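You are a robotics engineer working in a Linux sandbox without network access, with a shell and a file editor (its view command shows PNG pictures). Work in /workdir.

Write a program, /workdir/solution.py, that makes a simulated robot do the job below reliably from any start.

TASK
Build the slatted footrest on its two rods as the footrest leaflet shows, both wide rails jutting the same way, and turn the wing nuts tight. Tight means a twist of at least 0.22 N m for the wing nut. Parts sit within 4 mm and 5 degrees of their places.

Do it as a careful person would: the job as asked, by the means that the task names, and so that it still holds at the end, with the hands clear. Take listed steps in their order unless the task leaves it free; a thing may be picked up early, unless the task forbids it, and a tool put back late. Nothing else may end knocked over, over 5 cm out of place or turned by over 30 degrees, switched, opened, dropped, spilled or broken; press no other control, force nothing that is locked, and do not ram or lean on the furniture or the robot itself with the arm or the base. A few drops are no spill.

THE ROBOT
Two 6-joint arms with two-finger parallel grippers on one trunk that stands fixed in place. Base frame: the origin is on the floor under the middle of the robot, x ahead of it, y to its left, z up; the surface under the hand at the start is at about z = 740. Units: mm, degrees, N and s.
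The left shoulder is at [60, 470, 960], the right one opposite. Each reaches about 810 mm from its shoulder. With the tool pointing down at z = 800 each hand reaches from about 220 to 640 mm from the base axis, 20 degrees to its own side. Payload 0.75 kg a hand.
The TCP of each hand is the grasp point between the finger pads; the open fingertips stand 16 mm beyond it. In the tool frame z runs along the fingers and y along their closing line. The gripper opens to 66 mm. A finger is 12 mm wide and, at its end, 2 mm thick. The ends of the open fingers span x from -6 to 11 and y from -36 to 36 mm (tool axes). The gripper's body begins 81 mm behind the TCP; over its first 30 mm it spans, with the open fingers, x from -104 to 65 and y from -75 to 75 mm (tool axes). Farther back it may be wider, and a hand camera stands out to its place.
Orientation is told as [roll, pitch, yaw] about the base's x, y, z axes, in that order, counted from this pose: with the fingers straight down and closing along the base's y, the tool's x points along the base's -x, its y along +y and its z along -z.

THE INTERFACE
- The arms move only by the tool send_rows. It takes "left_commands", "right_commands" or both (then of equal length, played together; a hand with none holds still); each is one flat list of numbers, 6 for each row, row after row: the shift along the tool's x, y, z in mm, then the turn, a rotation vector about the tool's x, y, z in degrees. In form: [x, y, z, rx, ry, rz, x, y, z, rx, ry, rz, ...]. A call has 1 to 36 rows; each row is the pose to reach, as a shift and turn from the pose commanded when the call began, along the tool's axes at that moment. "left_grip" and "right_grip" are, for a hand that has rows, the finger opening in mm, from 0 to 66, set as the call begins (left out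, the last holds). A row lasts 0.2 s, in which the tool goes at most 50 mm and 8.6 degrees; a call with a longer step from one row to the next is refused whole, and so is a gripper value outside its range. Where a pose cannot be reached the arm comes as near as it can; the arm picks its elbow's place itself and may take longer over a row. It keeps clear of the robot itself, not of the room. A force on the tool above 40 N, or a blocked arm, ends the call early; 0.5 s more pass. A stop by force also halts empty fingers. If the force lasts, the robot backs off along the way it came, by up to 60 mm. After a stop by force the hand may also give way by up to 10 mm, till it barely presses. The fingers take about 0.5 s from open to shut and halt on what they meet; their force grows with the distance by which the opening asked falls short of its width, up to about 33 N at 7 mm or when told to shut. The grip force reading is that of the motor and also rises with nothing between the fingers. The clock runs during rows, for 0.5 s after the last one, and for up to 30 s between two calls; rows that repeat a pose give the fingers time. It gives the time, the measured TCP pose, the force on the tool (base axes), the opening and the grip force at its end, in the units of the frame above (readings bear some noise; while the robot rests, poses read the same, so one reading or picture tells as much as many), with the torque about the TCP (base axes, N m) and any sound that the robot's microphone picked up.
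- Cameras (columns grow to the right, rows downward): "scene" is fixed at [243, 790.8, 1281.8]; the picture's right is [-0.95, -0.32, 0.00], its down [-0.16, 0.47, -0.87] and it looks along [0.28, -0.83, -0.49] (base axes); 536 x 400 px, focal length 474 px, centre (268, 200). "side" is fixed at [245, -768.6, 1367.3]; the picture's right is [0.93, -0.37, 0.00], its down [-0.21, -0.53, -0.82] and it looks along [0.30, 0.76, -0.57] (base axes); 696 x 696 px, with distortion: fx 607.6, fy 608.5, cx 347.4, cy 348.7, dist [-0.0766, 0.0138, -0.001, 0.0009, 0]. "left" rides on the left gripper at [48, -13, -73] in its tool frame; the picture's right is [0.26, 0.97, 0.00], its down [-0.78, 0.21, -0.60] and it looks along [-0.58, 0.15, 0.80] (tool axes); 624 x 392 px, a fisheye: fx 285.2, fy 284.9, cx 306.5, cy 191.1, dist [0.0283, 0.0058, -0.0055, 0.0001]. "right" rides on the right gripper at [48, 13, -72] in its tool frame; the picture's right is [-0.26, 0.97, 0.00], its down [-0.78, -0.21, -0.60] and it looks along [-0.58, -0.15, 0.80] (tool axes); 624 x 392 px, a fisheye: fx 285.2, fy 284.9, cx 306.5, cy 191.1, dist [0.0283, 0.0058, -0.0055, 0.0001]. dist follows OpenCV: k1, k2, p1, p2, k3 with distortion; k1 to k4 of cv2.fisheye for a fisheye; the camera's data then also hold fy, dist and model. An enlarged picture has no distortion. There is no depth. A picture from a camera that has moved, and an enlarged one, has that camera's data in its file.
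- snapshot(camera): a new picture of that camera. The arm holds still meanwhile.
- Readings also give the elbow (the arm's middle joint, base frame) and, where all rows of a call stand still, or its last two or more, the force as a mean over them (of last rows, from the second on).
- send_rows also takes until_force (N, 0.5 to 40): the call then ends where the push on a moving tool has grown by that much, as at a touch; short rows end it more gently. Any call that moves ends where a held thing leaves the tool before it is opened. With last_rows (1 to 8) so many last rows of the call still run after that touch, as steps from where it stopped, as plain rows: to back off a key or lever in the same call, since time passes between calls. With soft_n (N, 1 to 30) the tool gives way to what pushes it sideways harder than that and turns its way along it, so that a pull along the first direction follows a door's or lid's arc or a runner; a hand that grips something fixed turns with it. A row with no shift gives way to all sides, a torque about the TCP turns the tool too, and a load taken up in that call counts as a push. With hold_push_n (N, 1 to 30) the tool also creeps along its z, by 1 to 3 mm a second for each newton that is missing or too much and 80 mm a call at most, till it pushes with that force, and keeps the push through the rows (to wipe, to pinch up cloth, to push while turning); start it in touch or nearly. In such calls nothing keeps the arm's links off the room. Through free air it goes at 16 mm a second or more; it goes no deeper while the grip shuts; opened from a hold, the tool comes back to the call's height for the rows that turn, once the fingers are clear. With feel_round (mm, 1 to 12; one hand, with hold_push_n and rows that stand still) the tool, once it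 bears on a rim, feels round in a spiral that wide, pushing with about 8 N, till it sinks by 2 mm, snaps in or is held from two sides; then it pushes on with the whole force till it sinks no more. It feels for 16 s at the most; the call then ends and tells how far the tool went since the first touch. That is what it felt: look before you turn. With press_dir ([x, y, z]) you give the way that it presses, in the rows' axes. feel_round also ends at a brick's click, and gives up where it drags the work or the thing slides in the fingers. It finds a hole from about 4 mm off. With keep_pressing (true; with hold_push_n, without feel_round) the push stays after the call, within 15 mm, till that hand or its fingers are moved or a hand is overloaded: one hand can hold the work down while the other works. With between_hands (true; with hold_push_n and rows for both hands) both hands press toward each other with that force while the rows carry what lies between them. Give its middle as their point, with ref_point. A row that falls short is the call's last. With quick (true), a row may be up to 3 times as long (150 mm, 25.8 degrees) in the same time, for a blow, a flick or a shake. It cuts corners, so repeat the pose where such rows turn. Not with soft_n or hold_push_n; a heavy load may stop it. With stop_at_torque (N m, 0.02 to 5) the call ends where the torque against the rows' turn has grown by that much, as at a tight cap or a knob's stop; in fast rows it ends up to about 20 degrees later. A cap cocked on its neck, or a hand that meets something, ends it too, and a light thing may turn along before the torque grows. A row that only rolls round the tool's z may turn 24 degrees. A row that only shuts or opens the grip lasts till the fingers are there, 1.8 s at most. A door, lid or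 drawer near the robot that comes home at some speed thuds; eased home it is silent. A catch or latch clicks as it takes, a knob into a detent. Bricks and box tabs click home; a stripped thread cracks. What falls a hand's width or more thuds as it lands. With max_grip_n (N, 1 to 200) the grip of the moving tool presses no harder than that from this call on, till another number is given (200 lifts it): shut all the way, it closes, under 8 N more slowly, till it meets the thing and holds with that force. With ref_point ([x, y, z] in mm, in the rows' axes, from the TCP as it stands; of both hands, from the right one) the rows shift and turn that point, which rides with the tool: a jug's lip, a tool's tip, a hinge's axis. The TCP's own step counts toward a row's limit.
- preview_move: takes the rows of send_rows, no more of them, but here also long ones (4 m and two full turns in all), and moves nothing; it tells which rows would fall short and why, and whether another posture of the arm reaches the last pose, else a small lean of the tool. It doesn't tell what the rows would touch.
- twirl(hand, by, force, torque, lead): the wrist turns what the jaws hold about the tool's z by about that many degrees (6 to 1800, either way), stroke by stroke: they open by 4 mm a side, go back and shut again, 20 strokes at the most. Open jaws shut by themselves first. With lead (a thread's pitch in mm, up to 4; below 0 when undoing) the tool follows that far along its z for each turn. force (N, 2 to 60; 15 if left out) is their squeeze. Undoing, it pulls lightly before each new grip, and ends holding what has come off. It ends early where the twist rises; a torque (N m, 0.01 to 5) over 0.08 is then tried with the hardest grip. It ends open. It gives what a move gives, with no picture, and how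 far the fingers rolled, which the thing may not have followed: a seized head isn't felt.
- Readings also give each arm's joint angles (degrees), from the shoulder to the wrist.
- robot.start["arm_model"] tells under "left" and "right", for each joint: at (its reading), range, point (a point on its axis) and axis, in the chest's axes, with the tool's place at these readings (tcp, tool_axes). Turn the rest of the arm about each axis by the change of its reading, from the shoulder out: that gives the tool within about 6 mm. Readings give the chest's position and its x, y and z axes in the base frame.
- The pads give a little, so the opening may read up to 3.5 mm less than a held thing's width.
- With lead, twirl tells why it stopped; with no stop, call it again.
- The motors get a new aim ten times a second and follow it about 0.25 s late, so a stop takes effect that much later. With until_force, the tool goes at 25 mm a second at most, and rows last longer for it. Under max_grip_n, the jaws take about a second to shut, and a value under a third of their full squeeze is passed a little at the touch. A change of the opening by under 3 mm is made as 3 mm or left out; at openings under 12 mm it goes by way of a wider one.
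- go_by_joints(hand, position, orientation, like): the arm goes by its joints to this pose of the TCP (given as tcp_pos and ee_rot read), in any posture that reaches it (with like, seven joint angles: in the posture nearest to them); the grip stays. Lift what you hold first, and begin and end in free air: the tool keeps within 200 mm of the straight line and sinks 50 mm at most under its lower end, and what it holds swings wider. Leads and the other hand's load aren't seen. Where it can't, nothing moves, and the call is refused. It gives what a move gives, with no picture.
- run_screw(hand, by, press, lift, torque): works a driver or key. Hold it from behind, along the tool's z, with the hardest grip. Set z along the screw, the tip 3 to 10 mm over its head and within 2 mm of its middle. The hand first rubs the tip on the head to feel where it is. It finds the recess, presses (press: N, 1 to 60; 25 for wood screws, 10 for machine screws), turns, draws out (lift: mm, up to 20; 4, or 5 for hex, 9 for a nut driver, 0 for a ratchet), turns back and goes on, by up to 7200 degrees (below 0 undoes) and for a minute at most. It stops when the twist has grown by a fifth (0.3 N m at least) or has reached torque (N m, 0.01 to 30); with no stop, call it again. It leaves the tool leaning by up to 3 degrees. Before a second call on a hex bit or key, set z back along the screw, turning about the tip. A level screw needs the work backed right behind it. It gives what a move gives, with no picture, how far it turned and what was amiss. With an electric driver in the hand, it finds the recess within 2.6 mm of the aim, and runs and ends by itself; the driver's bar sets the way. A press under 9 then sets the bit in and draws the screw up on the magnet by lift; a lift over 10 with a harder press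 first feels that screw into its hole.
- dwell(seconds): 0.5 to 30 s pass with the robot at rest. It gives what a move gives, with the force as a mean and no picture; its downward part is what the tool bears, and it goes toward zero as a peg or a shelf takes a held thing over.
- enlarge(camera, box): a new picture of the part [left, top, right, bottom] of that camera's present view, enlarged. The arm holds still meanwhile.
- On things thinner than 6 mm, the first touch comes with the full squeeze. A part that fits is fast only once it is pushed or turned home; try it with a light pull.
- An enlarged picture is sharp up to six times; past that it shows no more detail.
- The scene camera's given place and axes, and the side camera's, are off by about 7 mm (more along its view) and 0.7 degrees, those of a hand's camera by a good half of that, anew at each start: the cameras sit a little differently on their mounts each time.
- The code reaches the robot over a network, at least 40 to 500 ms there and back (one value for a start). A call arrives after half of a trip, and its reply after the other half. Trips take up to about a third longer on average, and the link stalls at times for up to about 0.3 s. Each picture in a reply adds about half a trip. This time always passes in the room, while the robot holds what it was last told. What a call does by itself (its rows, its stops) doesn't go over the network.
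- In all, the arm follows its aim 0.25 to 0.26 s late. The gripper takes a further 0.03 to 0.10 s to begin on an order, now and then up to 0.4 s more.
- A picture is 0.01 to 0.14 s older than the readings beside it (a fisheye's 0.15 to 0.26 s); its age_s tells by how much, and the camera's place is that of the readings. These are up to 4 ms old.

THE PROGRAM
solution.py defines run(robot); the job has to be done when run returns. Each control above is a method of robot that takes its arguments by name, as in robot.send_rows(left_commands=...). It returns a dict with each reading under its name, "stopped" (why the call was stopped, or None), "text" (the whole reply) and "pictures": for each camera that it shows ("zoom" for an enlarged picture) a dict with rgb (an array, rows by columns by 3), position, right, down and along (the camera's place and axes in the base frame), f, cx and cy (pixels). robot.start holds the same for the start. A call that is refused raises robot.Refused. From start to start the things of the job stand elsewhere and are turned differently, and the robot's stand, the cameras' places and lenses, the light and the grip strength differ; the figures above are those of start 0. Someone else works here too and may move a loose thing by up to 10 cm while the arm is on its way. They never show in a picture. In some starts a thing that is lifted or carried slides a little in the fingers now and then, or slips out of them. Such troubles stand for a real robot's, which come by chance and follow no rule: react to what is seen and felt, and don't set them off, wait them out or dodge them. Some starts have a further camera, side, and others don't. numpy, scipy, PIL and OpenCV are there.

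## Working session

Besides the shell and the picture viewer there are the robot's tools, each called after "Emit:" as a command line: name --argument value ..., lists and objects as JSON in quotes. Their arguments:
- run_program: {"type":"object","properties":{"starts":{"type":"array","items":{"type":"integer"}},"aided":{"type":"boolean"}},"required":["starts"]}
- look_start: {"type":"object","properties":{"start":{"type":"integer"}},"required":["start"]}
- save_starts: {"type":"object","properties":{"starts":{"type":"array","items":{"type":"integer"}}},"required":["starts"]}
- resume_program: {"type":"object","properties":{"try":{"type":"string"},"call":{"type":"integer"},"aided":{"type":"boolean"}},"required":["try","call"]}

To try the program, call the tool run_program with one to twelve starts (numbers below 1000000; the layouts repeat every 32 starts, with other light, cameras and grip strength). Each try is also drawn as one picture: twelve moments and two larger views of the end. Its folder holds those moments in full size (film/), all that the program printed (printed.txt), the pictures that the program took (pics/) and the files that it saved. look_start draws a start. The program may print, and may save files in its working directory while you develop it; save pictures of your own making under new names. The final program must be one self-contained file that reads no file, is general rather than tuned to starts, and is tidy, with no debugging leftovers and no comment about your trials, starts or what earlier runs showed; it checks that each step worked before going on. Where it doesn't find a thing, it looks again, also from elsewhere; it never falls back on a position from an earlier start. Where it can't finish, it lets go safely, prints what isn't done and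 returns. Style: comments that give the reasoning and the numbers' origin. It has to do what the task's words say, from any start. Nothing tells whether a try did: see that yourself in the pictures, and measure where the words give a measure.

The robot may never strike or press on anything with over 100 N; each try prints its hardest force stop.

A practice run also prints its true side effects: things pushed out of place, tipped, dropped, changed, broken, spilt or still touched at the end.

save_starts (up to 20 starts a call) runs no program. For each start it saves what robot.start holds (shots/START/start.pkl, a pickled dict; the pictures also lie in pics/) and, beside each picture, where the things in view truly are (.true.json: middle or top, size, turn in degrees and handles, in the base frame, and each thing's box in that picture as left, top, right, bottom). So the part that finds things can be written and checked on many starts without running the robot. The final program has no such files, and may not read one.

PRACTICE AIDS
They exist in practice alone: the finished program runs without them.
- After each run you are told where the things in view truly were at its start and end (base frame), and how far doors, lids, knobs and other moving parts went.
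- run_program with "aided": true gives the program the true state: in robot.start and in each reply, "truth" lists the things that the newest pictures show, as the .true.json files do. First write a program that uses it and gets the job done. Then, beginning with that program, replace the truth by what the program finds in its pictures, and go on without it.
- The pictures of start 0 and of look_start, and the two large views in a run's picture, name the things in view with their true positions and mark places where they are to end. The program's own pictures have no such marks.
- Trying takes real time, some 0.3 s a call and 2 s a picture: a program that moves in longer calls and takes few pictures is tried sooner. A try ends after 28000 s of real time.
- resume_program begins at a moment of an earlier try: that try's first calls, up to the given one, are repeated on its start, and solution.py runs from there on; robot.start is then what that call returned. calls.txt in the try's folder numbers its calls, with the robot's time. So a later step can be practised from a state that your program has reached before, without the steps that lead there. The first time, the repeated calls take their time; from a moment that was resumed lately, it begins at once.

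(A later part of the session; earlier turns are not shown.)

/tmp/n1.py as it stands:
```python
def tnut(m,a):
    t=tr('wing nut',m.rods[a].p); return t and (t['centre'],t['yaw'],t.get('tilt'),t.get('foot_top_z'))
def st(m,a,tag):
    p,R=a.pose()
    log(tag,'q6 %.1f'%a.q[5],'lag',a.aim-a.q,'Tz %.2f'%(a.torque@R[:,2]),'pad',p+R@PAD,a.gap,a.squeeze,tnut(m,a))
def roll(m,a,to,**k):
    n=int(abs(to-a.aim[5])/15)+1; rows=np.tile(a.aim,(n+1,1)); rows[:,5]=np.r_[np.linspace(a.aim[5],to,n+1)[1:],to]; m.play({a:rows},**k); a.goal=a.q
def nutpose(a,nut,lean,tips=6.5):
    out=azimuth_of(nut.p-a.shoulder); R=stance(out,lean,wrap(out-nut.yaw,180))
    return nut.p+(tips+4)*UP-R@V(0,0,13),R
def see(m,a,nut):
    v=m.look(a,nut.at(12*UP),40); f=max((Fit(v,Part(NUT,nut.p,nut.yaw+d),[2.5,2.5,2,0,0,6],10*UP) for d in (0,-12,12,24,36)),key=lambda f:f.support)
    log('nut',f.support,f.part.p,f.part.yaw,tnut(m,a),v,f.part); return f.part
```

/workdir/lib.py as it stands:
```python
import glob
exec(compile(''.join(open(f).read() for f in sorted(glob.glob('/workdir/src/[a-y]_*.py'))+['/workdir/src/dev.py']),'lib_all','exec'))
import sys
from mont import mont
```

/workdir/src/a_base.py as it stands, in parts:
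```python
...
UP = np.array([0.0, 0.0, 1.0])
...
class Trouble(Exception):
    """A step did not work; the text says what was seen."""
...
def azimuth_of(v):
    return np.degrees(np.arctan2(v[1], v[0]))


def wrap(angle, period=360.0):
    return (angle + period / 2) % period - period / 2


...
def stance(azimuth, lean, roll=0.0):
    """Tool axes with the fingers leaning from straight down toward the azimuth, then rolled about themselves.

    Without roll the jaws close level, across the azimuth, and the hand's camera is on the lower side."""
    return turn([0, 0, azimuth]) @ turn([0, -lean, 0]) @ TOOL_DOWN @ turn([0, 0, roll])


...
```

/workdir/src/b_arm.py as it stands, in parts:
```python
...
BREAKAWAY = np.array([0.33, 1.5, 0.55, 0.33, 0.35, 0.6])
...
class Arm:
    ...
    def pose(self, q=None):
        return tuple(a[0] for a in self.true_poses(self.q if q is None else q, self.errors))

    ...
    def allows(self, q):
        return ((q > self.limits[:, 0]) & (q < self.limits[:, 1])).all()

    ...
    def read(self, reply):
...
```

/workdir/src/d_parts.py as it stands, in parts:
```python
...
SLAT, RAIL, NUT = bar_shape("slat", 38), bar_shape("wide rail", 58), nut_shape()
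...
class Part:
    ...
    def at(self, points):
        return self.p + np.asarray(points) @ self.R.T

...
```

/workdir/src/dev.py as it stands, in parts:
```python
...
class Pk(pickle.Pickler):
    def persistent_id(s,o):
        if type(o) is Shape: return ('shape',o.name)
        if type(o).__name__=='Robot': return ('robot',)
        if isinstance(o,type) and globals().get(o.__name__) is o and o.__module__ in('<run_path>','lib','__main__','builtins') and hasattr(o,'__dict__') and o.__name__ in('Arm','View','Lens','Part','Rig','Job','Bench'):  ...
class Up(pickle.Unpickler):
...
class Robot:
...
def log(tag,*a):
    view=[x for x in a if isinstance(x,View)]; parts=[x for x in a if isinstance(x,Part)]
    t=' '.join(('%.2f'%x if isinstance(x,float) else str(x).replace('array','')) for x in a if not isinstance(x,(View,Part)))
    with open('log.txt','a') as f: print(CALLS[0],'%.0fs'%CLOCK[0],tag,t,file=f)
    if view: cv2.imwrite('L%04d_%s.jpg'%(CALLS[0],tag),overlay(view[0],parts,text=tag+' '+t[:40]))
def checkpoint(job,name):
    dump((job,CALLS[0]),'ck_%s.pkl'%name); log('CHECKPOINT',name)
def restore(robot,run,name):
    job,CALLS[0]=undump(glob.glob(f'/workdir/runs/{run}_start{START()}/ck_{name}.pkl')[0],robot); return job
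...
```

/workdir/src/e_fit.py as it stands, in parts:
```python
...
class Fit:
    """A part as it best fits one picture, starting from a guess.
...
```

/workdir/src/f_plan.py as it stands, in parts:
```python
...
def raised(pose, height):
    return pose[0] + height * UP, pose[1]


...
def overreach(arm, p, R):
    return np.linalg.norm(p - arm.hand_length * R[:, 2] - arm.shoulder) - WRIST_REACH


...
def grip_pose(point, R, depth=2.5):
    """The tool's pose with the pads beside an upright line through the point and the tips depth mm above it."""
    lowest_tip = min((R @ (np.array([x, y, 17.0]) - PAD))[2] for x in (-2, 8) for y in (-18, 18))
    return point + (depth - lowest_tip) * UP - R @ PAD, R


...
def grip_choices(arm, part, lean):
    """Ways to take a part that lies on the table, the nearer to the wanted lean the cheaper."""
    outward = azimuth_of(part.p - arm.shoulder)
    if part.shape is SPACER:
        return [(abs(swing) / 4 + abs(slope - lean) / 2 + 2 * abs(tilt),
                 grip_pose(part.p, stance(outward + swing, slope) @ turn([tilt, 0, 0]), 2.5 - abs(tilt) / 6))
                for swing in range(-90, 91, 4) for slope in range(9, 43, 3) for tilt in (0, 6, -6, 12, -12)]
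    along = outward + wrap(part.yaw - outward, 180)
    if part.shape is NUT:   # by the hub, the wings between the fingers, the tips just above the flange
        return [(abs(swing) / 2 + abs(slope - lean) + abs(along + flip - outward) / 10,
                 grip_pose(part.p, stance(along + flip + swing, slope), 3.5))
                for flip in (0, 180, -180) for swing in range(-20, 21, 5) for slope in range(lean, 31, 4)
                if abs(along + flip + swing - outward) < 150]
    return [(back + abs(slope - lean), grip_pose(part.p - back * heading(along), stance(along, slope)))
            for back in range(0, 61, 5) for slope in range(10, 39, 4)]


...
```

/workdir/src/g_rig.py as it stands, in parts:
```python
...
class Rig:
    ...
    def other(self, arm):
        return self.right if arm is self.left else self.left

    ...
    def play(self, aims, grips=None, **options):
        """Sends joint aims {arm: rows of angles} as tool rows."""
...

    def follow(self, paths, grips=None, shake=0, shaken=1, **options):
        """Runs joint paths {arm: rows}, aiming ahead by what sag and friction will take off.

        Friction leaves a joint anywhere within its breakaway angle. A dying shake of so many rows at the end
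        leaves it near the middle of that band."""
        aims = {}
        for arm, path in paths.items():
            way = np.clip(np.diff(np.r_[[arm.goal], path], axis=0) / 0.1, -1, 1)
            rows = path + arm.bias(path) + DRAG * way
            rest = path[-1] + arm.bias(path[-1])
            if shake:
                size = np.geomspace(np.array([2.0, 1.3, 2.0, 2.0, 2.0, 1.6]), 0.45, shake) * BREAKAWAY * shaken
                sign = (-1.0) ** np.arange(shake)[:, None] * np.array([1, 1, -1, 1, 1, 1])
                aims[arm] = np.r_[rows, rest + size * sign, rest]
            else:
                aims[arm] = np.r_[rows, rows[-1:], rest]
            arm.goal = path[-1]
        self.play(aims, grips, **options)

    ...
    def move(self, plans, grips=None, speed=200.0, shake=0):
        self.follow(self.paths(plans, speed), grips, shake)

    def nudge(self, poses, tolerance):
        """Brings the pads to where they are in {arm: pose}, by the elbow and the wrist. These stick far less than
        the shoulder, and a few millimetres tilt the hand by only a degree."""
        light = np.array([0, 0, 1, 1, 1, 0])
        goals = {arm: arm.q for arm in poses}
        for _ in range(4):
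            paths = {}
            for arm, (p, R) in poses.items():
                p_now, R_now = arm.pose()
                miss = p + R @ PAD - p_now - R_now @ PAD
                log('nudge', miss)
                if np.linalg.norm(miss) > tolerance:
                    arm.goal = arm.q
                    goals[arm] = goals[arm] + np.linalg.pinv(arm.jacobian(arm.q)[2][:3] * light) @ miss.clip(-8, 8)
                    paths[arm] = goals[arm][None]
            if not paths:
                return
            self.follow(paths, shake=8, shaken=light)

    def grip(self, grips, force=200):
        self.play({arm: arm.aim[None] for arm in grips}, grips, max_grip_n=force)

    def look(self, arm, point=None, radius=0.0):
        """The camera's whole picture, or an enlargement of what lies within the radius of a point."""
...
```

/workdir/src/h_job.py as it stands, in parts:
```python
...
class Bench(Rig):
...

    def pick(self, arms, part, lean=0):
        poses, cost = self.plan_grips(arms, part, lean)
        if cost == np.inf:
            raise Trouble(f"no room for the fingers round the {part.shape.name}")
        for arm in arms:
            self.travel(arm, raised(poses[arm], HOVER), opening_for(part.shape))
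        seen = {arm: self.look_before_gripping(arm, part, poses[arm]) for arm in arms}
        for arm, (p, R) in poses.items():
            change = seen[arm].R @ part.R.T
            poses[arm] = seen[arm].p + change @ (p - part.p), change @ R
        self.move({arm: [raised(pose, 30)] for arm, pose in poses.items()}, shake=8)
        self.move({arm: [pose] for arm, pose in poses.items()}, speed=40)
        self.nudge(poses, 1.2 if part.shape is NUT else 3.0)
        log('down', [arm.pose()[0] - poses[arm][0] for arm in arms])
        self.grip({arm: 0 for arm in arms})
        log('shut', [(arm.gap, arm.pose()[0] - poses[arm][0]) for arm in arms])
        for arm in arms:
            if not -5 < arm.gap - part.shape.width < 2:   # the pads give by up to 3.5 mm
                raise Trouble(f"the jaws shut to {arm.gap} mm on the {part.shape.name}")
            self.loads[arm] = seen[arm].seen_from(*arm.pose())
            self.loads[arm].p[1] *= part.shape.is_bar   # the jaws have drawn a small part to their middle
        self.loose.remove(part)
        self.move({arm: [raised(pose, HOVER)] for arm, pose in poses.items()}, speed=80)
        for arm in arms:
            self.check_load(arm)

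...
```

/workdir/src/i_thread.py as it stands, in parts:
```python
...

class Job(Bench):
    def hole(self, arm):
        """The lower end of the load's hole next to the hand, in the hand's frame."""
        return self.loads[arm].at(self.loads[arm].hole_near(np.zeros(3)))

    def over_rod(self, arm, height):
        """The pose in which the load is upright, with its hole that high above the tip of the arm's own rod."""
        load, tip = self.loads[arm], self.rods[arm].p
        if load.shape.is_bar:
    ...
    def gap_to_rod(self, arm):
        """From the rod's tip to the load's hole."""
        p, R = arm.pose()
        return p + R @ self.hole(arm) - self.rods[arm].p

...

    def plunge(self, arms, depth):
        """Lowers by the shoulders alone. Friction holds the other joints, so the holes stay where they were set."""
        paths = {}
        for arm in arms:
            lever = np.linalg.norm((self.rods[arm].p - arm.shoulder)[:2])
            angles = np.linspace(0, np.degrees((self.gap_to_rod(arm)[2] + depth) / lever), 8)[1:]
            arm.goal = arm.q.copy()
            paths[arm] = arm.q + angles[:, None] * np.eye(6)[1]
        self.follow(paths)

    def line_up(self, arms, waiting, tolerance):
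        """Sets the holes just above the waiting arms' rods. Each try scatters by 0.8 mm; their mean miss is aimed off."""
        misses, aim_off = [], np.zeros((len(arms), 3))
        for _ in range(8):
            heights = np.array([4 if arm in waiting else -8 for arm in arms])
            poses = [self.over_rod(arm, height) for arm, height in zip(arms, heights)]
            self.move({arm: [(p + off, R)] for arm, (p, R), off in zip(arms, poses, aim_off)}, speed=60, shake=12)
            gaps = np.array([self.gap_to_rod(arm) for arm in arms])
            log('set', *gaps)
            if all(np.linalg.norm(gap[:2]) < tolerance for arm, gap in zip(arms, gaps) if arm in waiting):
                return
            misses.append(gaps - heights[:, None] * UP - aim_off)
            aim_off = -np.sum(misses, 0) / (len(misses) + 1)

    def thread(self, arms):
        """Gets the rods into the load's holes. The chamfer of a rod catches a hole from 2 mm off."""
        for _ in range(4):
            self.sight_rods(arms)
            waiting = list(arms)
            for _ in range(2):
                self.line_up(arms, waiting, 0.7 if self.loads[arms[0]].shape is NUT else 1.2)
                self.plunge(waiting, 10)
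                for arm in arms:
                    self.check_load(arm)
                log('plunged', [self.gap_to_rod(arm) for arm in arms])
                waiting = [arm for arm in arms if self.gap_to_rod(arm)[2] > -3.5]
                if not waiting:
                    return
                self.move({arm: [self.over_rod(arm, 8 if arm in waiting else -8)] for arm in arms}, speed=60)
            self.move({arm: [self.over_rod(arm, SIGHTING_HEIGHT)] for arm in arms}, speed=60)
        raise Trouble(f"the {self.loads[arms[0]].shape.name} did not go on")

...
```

View /workdir/v/a.png

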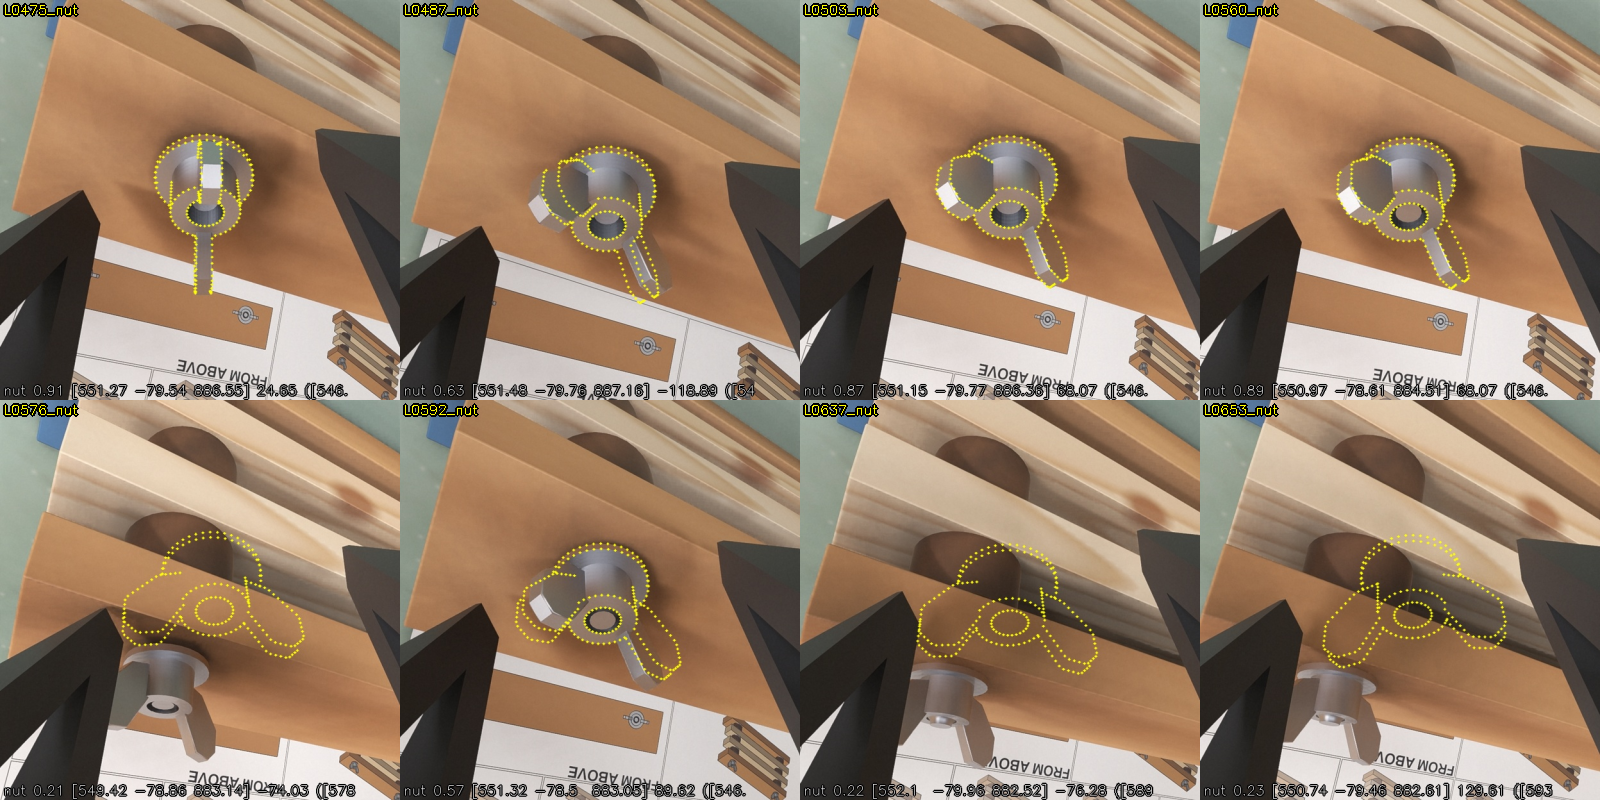

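```bash
cd /workdir && python3 - <<'E'
s=open('src/g_rig.py').read()
a=s.index("    def nudge(self"); b=s.index("    def grip(self")
s=s[:a]+'''    def plunge(self, depths):
        """Lowers by {arm: mm} with the shoulders alone. Friction holds the other joints, so the aim is kept."""
        paths = {}
        for arm, depth in depths.items():
            lever = np.linalg.norm((arm.pose()[0] - arm.shoulder)[:2])
            arm.goal = arm.q.copy()
            paths[arm] = arm.q + np.linspace(0, np.degrees(depth / lever), 8)[1:, None] * np.eye(6)[1]
        self.follow(paths)

    def roll(self, arm, angle):
        """Turns the last joint alone, clockwise as seen from behind the fingers."""
        steps = np.linspace(0, angle, int(abs(angle) / 20) + 2)[1:]
        self.play({arm: arm.aim + np.r_[steps, angle][:, None] * np.eye(6)[5]})
        arm.goal = arm.q.copy()

'''+s[b:]
s=s.replace("def follow(self, paths, grips=None, shake=0, shaken=1, **options):","def follow(self, paths, grips=None, shake=0):").replace(" * BREAKAWAY * shaken"," * BREAKAWAY").replace("self.play(aims, grips, **options)","self.play(aims, grips)")
open('src/g_rig.py','w').write(s)

s=open('src/h_job.py').read()
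a=s.index("        self.move({arm: [raised(pose, 30)] for arm, pose in poses.items()}, shake=8)"); b=s.index("            self.loads[arm] = seen[arm].seen_from")
s=s[:a]+"""        self.close_on(part.shape, poses)
        for arm in arms:
"""+s[b:]
s=s.replace("""    def pick(self, arms, part, lean=0):""",'''    def close_on(self, shape, poses, force=200):
        """From above, brings the open jaws to {arm: pose} and shuts them on a part."""
        self.move({arm: [raised(pose, 30)] for arm, pose in poses.items()}, shake=8)
        self.move({arm: [pose] for arm, pose in poses.items()}, speed=40)
        log('down', [arm.pose()[0] - poses[arm][0] for arm in poses])
        if shape is NUT:
            # A descent ends up to 5 mm high, too much for the short hub. Between hub and flange in width,
            # the jaws slide down the one until they rest on the other.
            self.grip({arm: 20 for arm in poses})
            log('loose', [(arm.gap, arm.pose()[0] - poses[arm][0]) for arm in poses])
            self.plunge({arm: arm.pose()[0][2] - p[2] + 10 for arm, (p, R) in poses.items()})
            log('flange', [(arm.gap, arm.pose()[0] - poses[arm][0], arm.force) for arm in poses])
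        self.grip({arm: 0 for arm in poses}, force)
        log('shut', [(arm.gap, arm.pose()[0] - poses[arm][0]) for arm in poses])
        for arm in poses:
            if not -4 < arm.gap - shape.width < 2:   # the pads give by up to 3.5 mm
                raise Trouble(f"the jaws shut to {arm.gap} mm on the {shape.name}")

    def pick(self, arms, part, lean=0):''')
open('src/h_job.py','w').write(s)

s=open('src/f_plan.py').read()
s=s.replace("stance(along + flip + swing, slope), 3.5))","stance(along + flip + swing, slope), 4.5))")
open('src/f_plan.py','w').write(s)

s=open('src/i_thread.py').read()
a=s.index("    def plunge(self"); b=s.index("    def line_up(self")
s=s[:a]+s[b:]
s=s.replace("self.plunge(waiting, 10)","self.plunge({arm: self.gap_to_rod(arm)[2] + 10 for arm in waiting})")
s=s.replace("class Job(Bench):","class Stacker(Bench):")
open('src/i_thread.py','w').write(s)
s=open('src/dev.py').read()
s=s.replace("'Job','Bench')","'Job','Bench','Stacker','Fitter')")
open('src/dev.py','w').write(s)
E
cat > src/j_nuts.py <<'E'


# ---------------------------------------------------------------------------------------------------------------
# Turning the wing nuts
# ---------------------------------------------------------------------------------------------------------------
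class Job(Stacker):
    def nut_grip(self, arm, nut):
        """The wings between the fingers, and the hand as upright as the arm's reach allows."""
        outward = azimuth_of(nut.p - arm.shoulder)
        poses = (grip_pose(nut.p, stance(outward, lean, wrap(outward - nut.yaw, 180)), 4.5) for lean in range(4, 40))
        return next(pose for pose in poses if overreach(arm, *raised(pose, 20)) < 0)

    def sight_nut(self, arm, guess):
        view = self.look(arm, guess.at(12 * UP), 40)
        fit = Fit(view, guess, [3, 3, 3, 0, 0, 6], 10 * UP)
        if fit.support < 0.75:   # the fingers may have slid round it
            fit = max((Fit(view, Part(NUT, fit.part.p, yaw), [3, 3, 3, 0, 0, 6], 10 * UP) for yaw in range(0, 180, 10)),
                      key=lambda fit: fit.support)
        log('nut', fit.support, fit.part.p, fit.part.yaw, view, fit.part)
        if fit.support < NUT.least_support:
            raise Trouble(f"no wing nut shows on the {arm.side} rod")
        return fit.part

    def twist(self, arm):
        return -arm.torque @ arm.pose()[1][:, 2]
E
cat /tmp/n1.py - <<'E' | ./mk.sh
def run(robot):
    m=restore(Robot(robot),'027','R'); L,R=m.arms; a=R; nut=m.nut
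    m.plunge({a:-30}); m.grip({a:32})
    try:
        for k in range(16):
          try:
            nut=m.sight_nut(a,nut); m.close_on(NUT,{a:m.nut_grip(a,nut)},14); st(m,a,'gripped'); q0=a.q[5]; mx=[]
            while a.aim[5]<171 and a.aim[5]-a.q[5]<2:
                m.roll(a,min(25,172-a.aim[5])); mx.append((round(a.aim[5]-a.q[5],1),round(m.twist(a),2),a.gap))
            m.look(a); st(m,a,'rolled'); log('mx',np.array(mx).T.tolist())
            nut=Part(NUT,nut.p,nut.yaw-(a.q[5]-q0))
            if a.aim[5]-a.q[5]>=2: m.nut=nut; checkpoint(m,'seated'); break
          except Trouble as t: log('Trouble',str(t))
          m.grip({a:32}); m.plunge({a:-32}); m.roll(a,-8-a.aim[5])
    except Trouble as t: print('Trouble',t); log('Trouble',str(t))
E
```

```text
(no output)
```

Emit:
resume_program --try "027_start0" --call 432 --aided true

```text
start 0: the program ran to its end; ended at 1370 s after 248 calls; force stops 0; side effects: foot nut1 is still touched; foot nut2 is still touched; picture: runs/029_start0/film.png
truly, at the start (base frame, mm): round spacer middle [457.0, 208.0, 750.0], turned 80.0 degrees; round spacer middle [542.0, 327.0, 750.0], turned 96.0 degrees; footrest slat middle [517.0, -174.0, 750.0], turned 177.0 degrees; round spacer middle [650.0, 166.0, 750.0], turned 105.0 degrees; round spacer middle [537.0, 258.0, 750.0], turned 115.0 degrees; footrest slat middle [679.0, -246.0, 750.0], turned -177.0 degrees; round spacer middle [678.0, 258.0, 750.0], turned 101.0 degrees; round spacer middle [664.0, 348.0, 750.0], turned 115.0 degrees; wide beech rail middle [593.0, -362.0, 750.0], turned -178.0 degrees; wing nut middle [349.0, 209.0, 752.0], turned 120.0 degrees; wing nut middle [468.0, 355.0, 752.0], turned 92.0 degrees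; rail with two rods middle [557.0, 30.0, 817.0], turned -90.0 degrees; locking peg middle [469.0, 526.0, 760.0], turned 90.0 degrees; peg rest middle [472.0, 550.0, 750.0], turned -90.0 degrees; locking peg middle [469.0, 574.0, 760.0], turned 90.0 degrees
truly, at the end (base frame, mm): round spacer middle [548.0, -79.0, 770.0], turned 63.0 degrees; round spacer middle [550.0, 141.0, 850.0], turned 80.0 degrees; footrest slat middle [548.0, 31.0, 790.0], turned -90.0 degrees; round spacer middle [549.0, 141.0, 770.0], turned 123.0 degrees; round spacer middle [549.0, 140.0, 810.0], turned 81.0 degrees; footrest slat middle [549.0, 31.0, 830.0], turned -90.0 degrees; round spacer middle [549.0, -78.0, 810.0], turned 40.0 degrees; round spacer middle [549.0, -79.0, 850.0], turned 58.0 degrees; wide beech rail middle [560.0, 31.0, 870.0], turned -90.0 degrees; wing nut middle [550.0, -79.0, 892.0], turned -177.0 degrees; wing nut middle [325.0, 378.0, 949.0], turned -179.0 degrees; rail with two rods middle [559.0, 31.0, 818.0], turned -90.0 degrees; locking peg middle [469.0, 526.0, 760.0], turned 90.0 degrees; peg rest middle [472.0, 550.0, 750.0], turned -90.0 degrees; locking peg middle [469.0, 574.0, 760.0], turned 90.0 degrees; footrest leaflet middle [813.0, 93.0, 873.0], turned -90.0 degrees
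```

```bash
cd /workdir && cut -c1-230 runs/029_start0/log.txt | sed 's/\.0,/,/g;s/  */ /g;s/np.float64//g' | grep -vE "loose|gripped" | sed 's/lag.*pad/pad/' | awk '{$2="";print}' | head -n 100
```

```text
435  nut 0.84 [551.7 -79.45 888.14] -159.84
437  down [([ 1.42, -0.25, 4.52])]
439  flange [(20.2, ([ 1.47, -0.07, -2.38]), ([7.2, 4.7, 5. ]))]
440  shut [(15.6, ([ 1.69, -0.15, -2.08]))]
448  rolled q6 171.7 pad [553.01 -81.39 903.54] 14.50 12.70 ([550, -80, 899.0], 68, 1, [887, 911.0])
448  mx [[0.9, 0.6, 0.7, 0.5, 0.6, 0.4, 0.3], [0.09, 0.08, 0.12, 0.1, 0.12, 0.04, 0.06], [16.3, 16.2, 16.5, 16.2, 15.6, 14.6, 14.5]]
452  nut 0.85 [552.67 -79.03 888.45] 68.11
454  down [([ 0.36, -0.18, 1.56])]
456  flange [(20.6, ([ 0.44, -0.2 , -3.77]), ([2.5, 2.1, 3.8]))]
457  shut [(16, ([ 0.14, 0.1 , -3.28]))]
467  rolled q6 171.4 pad [552.07 -79.78 902.12] 14.50 12.70 ([548, -79, 898.0], -110, 0, [886, 910.0])
467  mx [[-0.2, 0.9, 1, 0.7, 0.9, 0.5, 0.8, 0.4, 0.6], [-0.01, 0.07, 0.09, 0.14, 0.1, 0.06, 0.06, 0.05, 0.12], [14.6, 14.8, 15.5, 16, 16, 15.8, 15.3, 14.6, 14.5]]
471  nut 0.84 [552.89 -78.39 887.66] 70.01
473  down [([-0.91, 0.27, -7.2 ])]
476  Trouble a move was stopped (stopped in row 9 (right hand): the held thing left the tool; the commanded pose is now the measured one)
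480  nut 0.84 [552.9 -78.43 887.09] 69.96
482  down [([0.2 , 0.01, 4.23])]
484  flange [(20.1, ([ 0.22, -0.48, -2.52]), ([-5.6, -4.9, 0. ]))]
485  shut [(16.2, ([-0.09, -0.08, -2.42]))]
495  rolled q6 171.6 pad [552.27 -79.66 901.5 ] 14.50 12.70 ([548, -79, 898.0], 69, 0, [886, 910.0])
495  mx [[-0, 0.4, 0.8, 0.6, 0.3, 0.2, 0.3, 0.7, 0.4], [0.01, 0.05, 0.12, 0.13, 0.07, 0.08, 0.08, 0, 0.07], [14.8, 14.6, 15.5, 16, 16, 15.8, 15.1, 14.6, 14.5]]
499  nut 0.84 [552.84 -78.24 887.04] 68.96
501  down [([0.26, 0.13, 1.23])]
503  flange [(20.4, ([-0.2 , -0.56, -3.1 ]), ([-8.6, -5.9, -1.7]))]
504  shut [(16.2, ([-0.31, -0.36, -3. ]))]
514  rolled q6 171.3 pad [552.46 -79.18 901.41] 14.60 12.80 ([548, -79, 897.0], -109, 0, [885, 909.0])
514  mx [[0.1, 0.8, 0.9, 0.2, 0.6, 0.3, 0.2, 0.4, 0.7], [0.05, 0.1, 0.14, 0.12, 0.08, 0.1, 0.07, 0.08, 0.04], [14.5, 14.6, 15.5, 16, 16, 16, 15.3, 14.6, 14.6]]
518  nut 0.83 [552.98 -78.23 886.57] 70.89
520  down [([ 0.12, -0.18, -1.62])]
522  flange [(19.6, ([ 0.42, -0.58, -3.62]), ([10.9, 9.6, 5.9]))]
523  shut [(16.2, ([ 0.04, -0.16, -3.52]))]
533  rolled q6 171.6 pad [552.87 -78.59 899.82] 14.30 12.60 ([548, -79, 896.0], 66, 0, [884, 908.0])
533  mx [[-0.1, 0.7, 0.7, 0.5, 0.4, 0.6, 0.2, 0.1, 0.4], [-0.03, 0.13, 0.07, 0.07, 0.12, 0.01, 0.03, 0, 0.06], [15, 14.6, 15.5, 15.8, 16, 15.6, 15.1, 14.5, 14.3]]
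537  nut 0.82 [552.85 -78.22 885.82] 66.52
539  down [([0.48, 0.12, 4.5 ])]
541  flange [(20.4, ([ 0.78, -0.09, -3.15]), ([3.9, 1.9, 3.5]))]
542  shut [(16, ([ 0.35, 0.89, -3.15]))]
552  rolled q6 171.5 pad [553.28 -79.51 900.28] 14.60 11.70 ([549, -79, 896.0], -110, 1, [884, 908.0])
552  mx [[-0.2, 0.6, 0.7, 0.5, 0.5, 0.4, 0.3, 0.7, 0.5], [-0.02, 0.13, 0.12, 0.08, 0.05, 0.06, 0.05, 0.01, 0.07], [14.6, 14.6, 15.3, 15.6, 16, 15.6, 15.1, 14.6, 14.6]]
556  nut 0.84 [552.86 -78.18 885.34] 70.30
558  down [([0.95, 0.6 , 0.36])]
560  flange [(19.6, ([ 1.34, 0.86, -3.19]), ([7.1, 5. , 4.4]))]
561  shut [(16.2, ([ 0.54, 1.37, -3.6 ]))]
571  rolled q6 171.8 pad [554.07 -79.64 899.7 ] 14.50 13.10 ([550, -79, 896.0], 70, 1, [883, 908.0])
571  mx [[0, 0.8, 0.7, 0.4, 0.5, 0.5, 0.4, 0.5, 0.2], [-0.02, 0.1, 0.07, 0.09, 0.1, 0.07, 0.06, 0.05, 0.06], [15.1, 14.6, 15.5, 16, 16.2, 16, 15.3, 14.6, 14.5]]
575  nut 0.85 [552.94 -78.16 884.67] 69.77
577  down [([0.88, 0.95, 5.16])]
579  flange [(19.6, ([ 1.56, 1.67, -3.25]), ([-2.9, -1.6, 1.5]))]
580  shut [(16.2, ([ 0.76, 2.48, -3.16]))]
590  rolled q6 171.4 pad [555.71 -79.5 899.73] 14.60 10.80 ([552, -79, 895.0], -110, 1, [883, 908.0])
590  mx [[0.1, 0.8, 0.6, 0.8, 0.9, 0.6, 0.2, 0.4, 0.6], [-0.04, 0.13, 0.08, 0.15, 0.12, 0.09, 0.05, 0.01, 0.08], [15, 14.6, 15.5, 16, 16.3, 16.3, 15.6, 14.6, 14.6]]
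594  nut 0.85 [552.78 -78.35 883.66] 70.17
596  down [([0.91, 2.05, 7.47])]
598  flange [(19.6, ([ 1.81, 2.34, -2.81]), ([1.8, 1.2, 2.2]))]
599  shut [(16.2, ([ 1.33, 2.86, -2.91]))]
609  rolled q6 171.7 pad [555.47 -79.42 899.2 ] 14.50 12.70 ([552, -79, 895.0], 70, 1, [882, 907.0])
609  mx [[0.2, 0.5, 0.8, 0.7, 0.7, 0.7, 0.3, 0.4, 0.3], [0.02, 0.1, 0.1, 0.08, 0.12, 0.12, 0.01, 0.02, 0.08], [15.1, 14.6, 15.5, 16, 16.3, 16.3, 15.6, 14.6, 14.5]]
613  nut 0.85 [552.56 -78.29 883.47] 70.07
615  down [([1.93, 1.79, 4.85])]
617  flange [(20.6, ([ 2.83, 2.78, -3.5 ]), ([9.6, 6.5, 6. ]))]
618  shut [(16.3, ([ 1.63, 3.71, -3.6 ]))]
628  rolled q6 171.7 pad [555.66 -79.56 898.58] 14.60 12.10 ([552, -79, 894.0], -110, 1, [882, 907.0])
628  mx [[-0.1, 0.5, 0.6, 1, 0.7, 0.4, 0.6, 0.5, 0.3], [-0.03, 0.05, 0.08, 0.07, 0.1, 0.09, 0.09, 0.07, -0.0], [15, 14.6, 15.5, 16, 16.3, 16.2, 15.6, 14.6, 14.6]]
632  nut 0.85 [552.39 -78.32 882.79] 70.15
634  down [([0.61, 2.02, 0.89])]
636  flange [(19.6, ([ 2.3 , 2.72, -2.73]), ([2.6, 2. , 6.5]))]
637  shut [(16.3, ([ 1.69, 3.51, -3.43]))]
647  rolled q6 171.4 pad [556.58 -79.31 898.03] 14.60 11.70 ([553, -79, 894.0], 71, 2, [881, 906.0])
647  mx [[-0.1, 0.4, 0.8, 0.5, 0.7, 0.9, 0.4, 0.1, 0.6], [0, 0.08, 0.15, 0.08, 0.09, 0.06, 0.05, 0.04, 0.07], [15, 14.6, 15.5, 16, 16.3, 16.2, 15.5, 14.6, 14.6]]
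651  nut 0.84 [552.34 -78.26 882.16] 70.74
653  down [([1.05, 1.97, 0.1 ])]
655  flange [(19.7, ([ 2.56, 3.87, -3.34]), ([-3.3, -3.6, 2.3]))]
656  shut [(16.3, ([ 2.03, 4.37, -3.33]))]
666  rolled q6 171.4 pad [556.78 -79.71 898.01] 14.60 12.00 ([552, -79, 893.0], -110, 2, [880, 906.0])
666  mx [[-0, 0.4, 0.9, 0.6, 0.7, 0.5, 0.3, 0.2, 0.6], [-0.05, 0.09, 0.12, 0.08, 0.17, 0.09, 0.03, 0.04, 0.11], [15, 14.6, 15.5, 16, 16.3, 16.3, 15.8, 14.6, 14.6]]
670  nut 0.82 [552.77 -78.45 881.37] 70.13
672  down [([2.22, 1.65, 5.24])]
674  flange [(19.6, ([ 2.01, 3.85, -2.82]), ([6.7, 4.5, 5.6]))]
675  shut [(16.3, ([ 1.53, 4.38, -3.12]))]
680  rolled q6 62.5 pad [558.31 -80.96 894.81] 17.20 14.00 ([550, -79, 892.0], -177, 1, [880, 905.0])
680  mx [[-0, 0.6, 1.5, 2.4], [0.02, 0.07, 0.24, 0.4], [14.5, 14.6, 15.6, 17.2]]
680  CHECKPOINT seated
```

```bash
cd /workdir && cat /tmp/n1.py - <<'E' | ./mk.sh
def run(robot):
    m=restore(Robot(robot),'029','seated'); L,R=m.arms; a=R; nut=m.nut
    old=m.note
    def note(r):
        if 'sound' in r['text'].lower() or 'crack' in r['text']: log('SOUND',r['text'][:600])
        return old(r)
    m.note=note
    def s(tag): m.look(a,nut.at(12*UP),40); log(tag,'q6 %.1f lag %.2f twist %.2f gap %.1f'%(a.q[5],a.aim[5]-a.q[5],m.twist(a),a.gap),a.force,tnut(m,a))
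    try:
        s('start'); m.grip({a:0}); s('full')
        for k in range(4): m.roll(a,-3); s('back')
        for k in range(14): m.roll(a,8); s('on')
        m.grip({a:32}); m.plunge({a:-32}); m.roll(a,-8-a.aim[5]); nut=m.sight_nut(a,nut); m.close_on(NUT,{a:m.nut_grip(a,nut)}); s('regrip')
        for k in range(18): m.roll(a,8); s('on')
    except Trouble as t: print('Trouble',t); log('Trouble',str(t))
E
```

```text
(no output)
```

Emit:
resume_program --try "029_start0" --call 680 --aided true

```text
start 0: the program ran to its end; ended at 1408 s after 37 calls; force stops 0; side effects: foot nut2 is still touched; foot nut1 is still touched; picture: runs/030_start0/film.png
truly, at the start (base frame, mm): round spacer middle [457.0, 208.0, 750.0], turned 80.0 degrees; round spacer middle [542.0, 327.0, 750.0], turned 96.0 degrees; footrest slat middle [517.0, -174.0, 750.0], turned 177.0 degrees; round spacer middle [650.0, 166.0, 750.0], turned 105.0 degrees; round spacer middle [537.0, 258.0, 750.0], turned 115.0 degrees; footrest slat middle [679.0, -246.0, 750.0], turned -177.0 degrees; round spacer middle [678.0, 258.0, 750.0], turned 101.0 degrees; round spacer middle [664.0, 348.0, 750.0], turned 115.0 degrees; wide beech rail middle [593.0, -362.0, 750.0], turned -178.0 degrees; wing nut middle [349.0, 209.0, 752.0], turned 120.0 degrees; wing nut middle [468.0, 355.0, 752.0], turned 92.0 degrees; rail with two rods middle [557.0, 30.0, 817.0], turned -90.0 degrees; locking peg middle [469.0, 526.0, 760.0], turned 90.0 degrees; peg rest middle [472.0, 550.0, 750.0], turned -90.0 degrees; locking peg middle [469.0, 574.0, 760.0], turned 90.0 degrees
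truly, at the end (base frame, mm): round spacer middle [546.0, -81.0, 770.0], turned 63.0 degrees; round spacer middle [547.0, 139.0, 850.0], turned 80.0 degrees; footrest slat middle [546.0, 29.0, 790.0], turned -90.0 degrees; round spacer middle [547.0, 139.0, 770.0], turned 123.0 degrees; round spacer middle [546.0, 138.0, 810.0], turned 81.0 degrees; footrest slat middle [547.0, 29.0, 830.0], turned -90.0 degrees; round spacer middle [546.0, -80.0, 810.0], turned 40.0 degrees; round spacer middle [546.0, -81.0, 850.0], turned 58.0 degrees; wide beech rail middle [556.0, 29.0, 870.0], turned -90.0 degrees; wing nut middle [546.0, -81.0, 892.0], turned 142.0 degrees; wing nut middle [325.0, 378.0, 949.0], turned -179.0 degrees; rail with two rods middle [556.0, 29.0, 817.0], turned -90.0 degrees; locking peg middle [469.0, 526.0, 760.0], turned 90.0 degrees; peg rest middle [472.0, 550.0, 750.0], turned -90.0 degrees; locking peg middle [469.0, 574.0, 760.0], turned 90.0 degrees; footrest leaflet middle [813.0, 93.0, 873.0], turned -90.0 degrees
Trouble a move was stopped (stopped in row 2 (right hand): the held thing left the tool; the commanded pose is now the measured one)
```

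```bash
cd /workdir && cut -c1-330 runs/030_start0/log.txt | sed 's/\.0,/,/g;s/  */ /g;s/np.float64//g' | awk '{$2="";print}' | head -n 100
```

```text
681  start q6 62.5 lag 2.41 twist 0.40 gap 17.2 [7.5 3.4 7.5] ([550, -79, 892.0], -177, 1, [880, 905.0])
683  full q6 62.6 lag 2.27 twist 0.44 gap 16.2 [8.23 4.09 7.46] ([550, -79, 892.0], -179, 1, [880, 905.0])
685  back q6 61.6 lag 0.28 twist 0.14 gap 16.0 [-1.7 -3.4 2.4] ([550, -79, 892.0], -179, 1, [880, 904.0])
687  back q6 59.0 lag -0.13 twist 0.02 gap 15.6 [-2.6 -3.7 3.2] ([548, -79, 892.0], -179, 0, [880, 904.0])
689  back q6 56.8 lag -0.91 twist -0.07 gap 15.5 [-0.2 -2.5 3.5] ([548, -79, 892.0], -179, 0, [880, 904.0])
691  back q6 54.4 lag -1.51 twist -0.19 gap 15.5 [-15.2 -12.3 -0.8] ([548, -79, 892.0], -179, 0, [880, 904.0])
693  on q6 58.5 lag 2.39 twist 0.37 gap 15.5 [8. 5. 8.4] ([549, -79, 892.0], -179, 0, [880, 904.0])
695  on q6 64.9 lag 3.99 twist 0.65 gap 16.0 [5.3 1.4 6.3] ([549, -79, 892.0], 177, 0, [880, 904.0])
697  on q6 73.1 lag 3.77 twist 0.56 gap 16.7 [-8.6 -8.8 1.1] ([549, -79, 892.0], 175, 0, [880, 904.0])
699  on q6 80.4 lag 4.49 twist 0.78 gap 17.3 [ 2.4 -1.9 6.9] ([550, -79, 892.0], 173, 1, [880, 904.0])
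701  on q6 87.3 lag 5.58 twist 0.88 gap 17.3 [-14.6 -12.7 -0.3] ([550, -79, 892.0], 167, 1, [880, 905.0])
703  on q6 94.3 lag 6.59 twist 1.09 gap 17.5 [8. 4.1 8.4] ([551, -79, 892.0], 159, 1, [880, 905.0])
705  on q6 101.0 lag 7.88 twist 1.24 gap 17.7 [7.9 3.2 8.2] ([552, -79, 893.0], 153, 2, [880, 905.0])
707  on q6 111.0 lag 5.89 twist 0.99 gap 19.0 [-13.4 -13.9 -0.3] ([553, -79, 893.0], 148, 2, [880, 906.0])
709  on q6 115.9 lag 8.98 twist 1.46 gap 20.1 [ 3.3 -0.8 3.4] ([554, -79, 893.0], 146, 2, [880, 906.0])
711  on q6 128.8 lag 4.07 twist 0.68 gap 22.4 [-10.3 -8.9 0.2] ([555, -79, 893.0], 142, 3, [880, 907.0])
713  on q6 137.4 lag 3.49 twist 0.61 gap 23.1 [3.9 2.4 1.1] ([554, -79, 893.0], 142, 2, [880, 906.0])
715  on q6 149.0 lag -0.11 twist 0.02 gap 18.7 [-11.6 -8. 0.1] ([547, -81, 892.0], 142, 0, [880, 904.0])
717  Trouble a move was stopped (stopped in row 2 (right hand): the held thing left the tool; the commanded pose is now the measured one)
```

```bash
cd /workdir && cat t9.py t10.py t_plan.py; ls runs/*/views_*.pkl 2>/dev/null
```

```text
from lib import *
def load_views(run,m):
    fs=sorted(glob.glob(f'runs/{run}/pics/*_left.png')+glob.glob(f'runs/{run}/pics/*_right.png')); fs=[f for f in fs if not os.path.basename(f).startswith('000')][:24]
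    P=[]
    for f in fs:
        d=json.load(open(f[:-4]+'.json')); d={k:(np.array(v) if isinstance(v,list) else v) for k,v in d.items()}; d['rgb']=cv2.imread(f)[...,::-1].copy(); P.append(d)
    views=[]
    for a in m.arms: a.q=a.at.copy(); a.gap=12
    for l,r in zip(P[::2],P[1::2]):
        m.left.q=m.left.joints_of(l); m.right.q=m.right.joints_of(r); views+=[View(m.left,l,m.right),View(m.right,r,m.left)]
    return views
if __name__=='__main__':
    m,_=undump('runs/021_start2/ck_survey.pkl'); views=load_views('021_start2',m)
    top=TopView(views,760,WORK_AREA)
    for g in bar_guesses(top): p,s=locate(g,views,5); print(g.shape.name,g.p,g.yaw,p.p,s)
    hole = top.mean(top.light, 10, 6.5) - top.mean(top.light, 3)
    wood = ((top.red > 0.04) & (top.blue < -0.06) & (top.light > -0.5)).astype(float)
    cv2.imwrite('v/a.png',np.c_[(top.light*100+150).clip(0,255),wood*255,(hole*300).clip(0,255)][::-1].astype(np.uint8))
from t9 import *
for st in (0,1,2,9,12,13):
    m,_=undump(f'runs/021_start{st}/ck_survey.pkl'); views=load_views(f'021_start{st}',m); t=time.time()
    L=find_loose(views,m.base); print(st,sorted(p.shape.name[-4:] for p in L),round(time.time()-t,1))
from lib import *
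import geo
def parts_of(s):
    out=[]
    for t in geo.truth(s):
        sh={'round spacer':SPACER,'wing nut':NUT,'footrest slat':SLAT,'wide beech rail':RAIL}.get(t['name'])
        if sh: out.append(Part(sh,t['centre'][:2]+[740],t['yaw']+(180 if sh is RAIL else 0)))
    return out
if __name__=='__main__':
  for st in range(32):
    s=pickle.load(open(f'shots/{st}/start.pkl','rb')); L,R=Arm(s,'left'),Arm(s,'right')
    P=parts_of(st); fixed=[Part(RAIL,[557,30,740],90),Part(ROD,[547,140,895]),Part(ROD,[547,-80,895])]
    leaf=np.array([[740+(z-740)*.4,y,z] for y in range(-60,251,20) for z in range(740,1010,20)])
    for p in P:
        obs=np.concatenate([q.outline() for q in P+fixed if q is not p]+[leaf]); a=L if p.shape in(SPACER,NUT) else R
        gap={'spacer':52,'wing nut':32,'slat':52,'wide rail':66}[p.shape.name]
        t=time.time(); g,c=best_grip(a,grip_choices(a,p,{'spacer':30,'wing nut':6}.get(p.shape.name,22)),gap,obs)
        if c>14:
            if g is None: print(st,p.shape.name,p.p,'NONE'); continue
            z=g[1][:,2]; print(st,p.shape.name,p.p,'cost %.0f room %.1f az %.0f lean %.0f tilt %.0f t %.1f'%(c,clearance(a,[g],gap,obs),azimuth_of(z),np.degrees(np.arccos(-z[2])),np.degrees(np.arcsin(g[1][2,1])),time.time()-t),g[0])
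```

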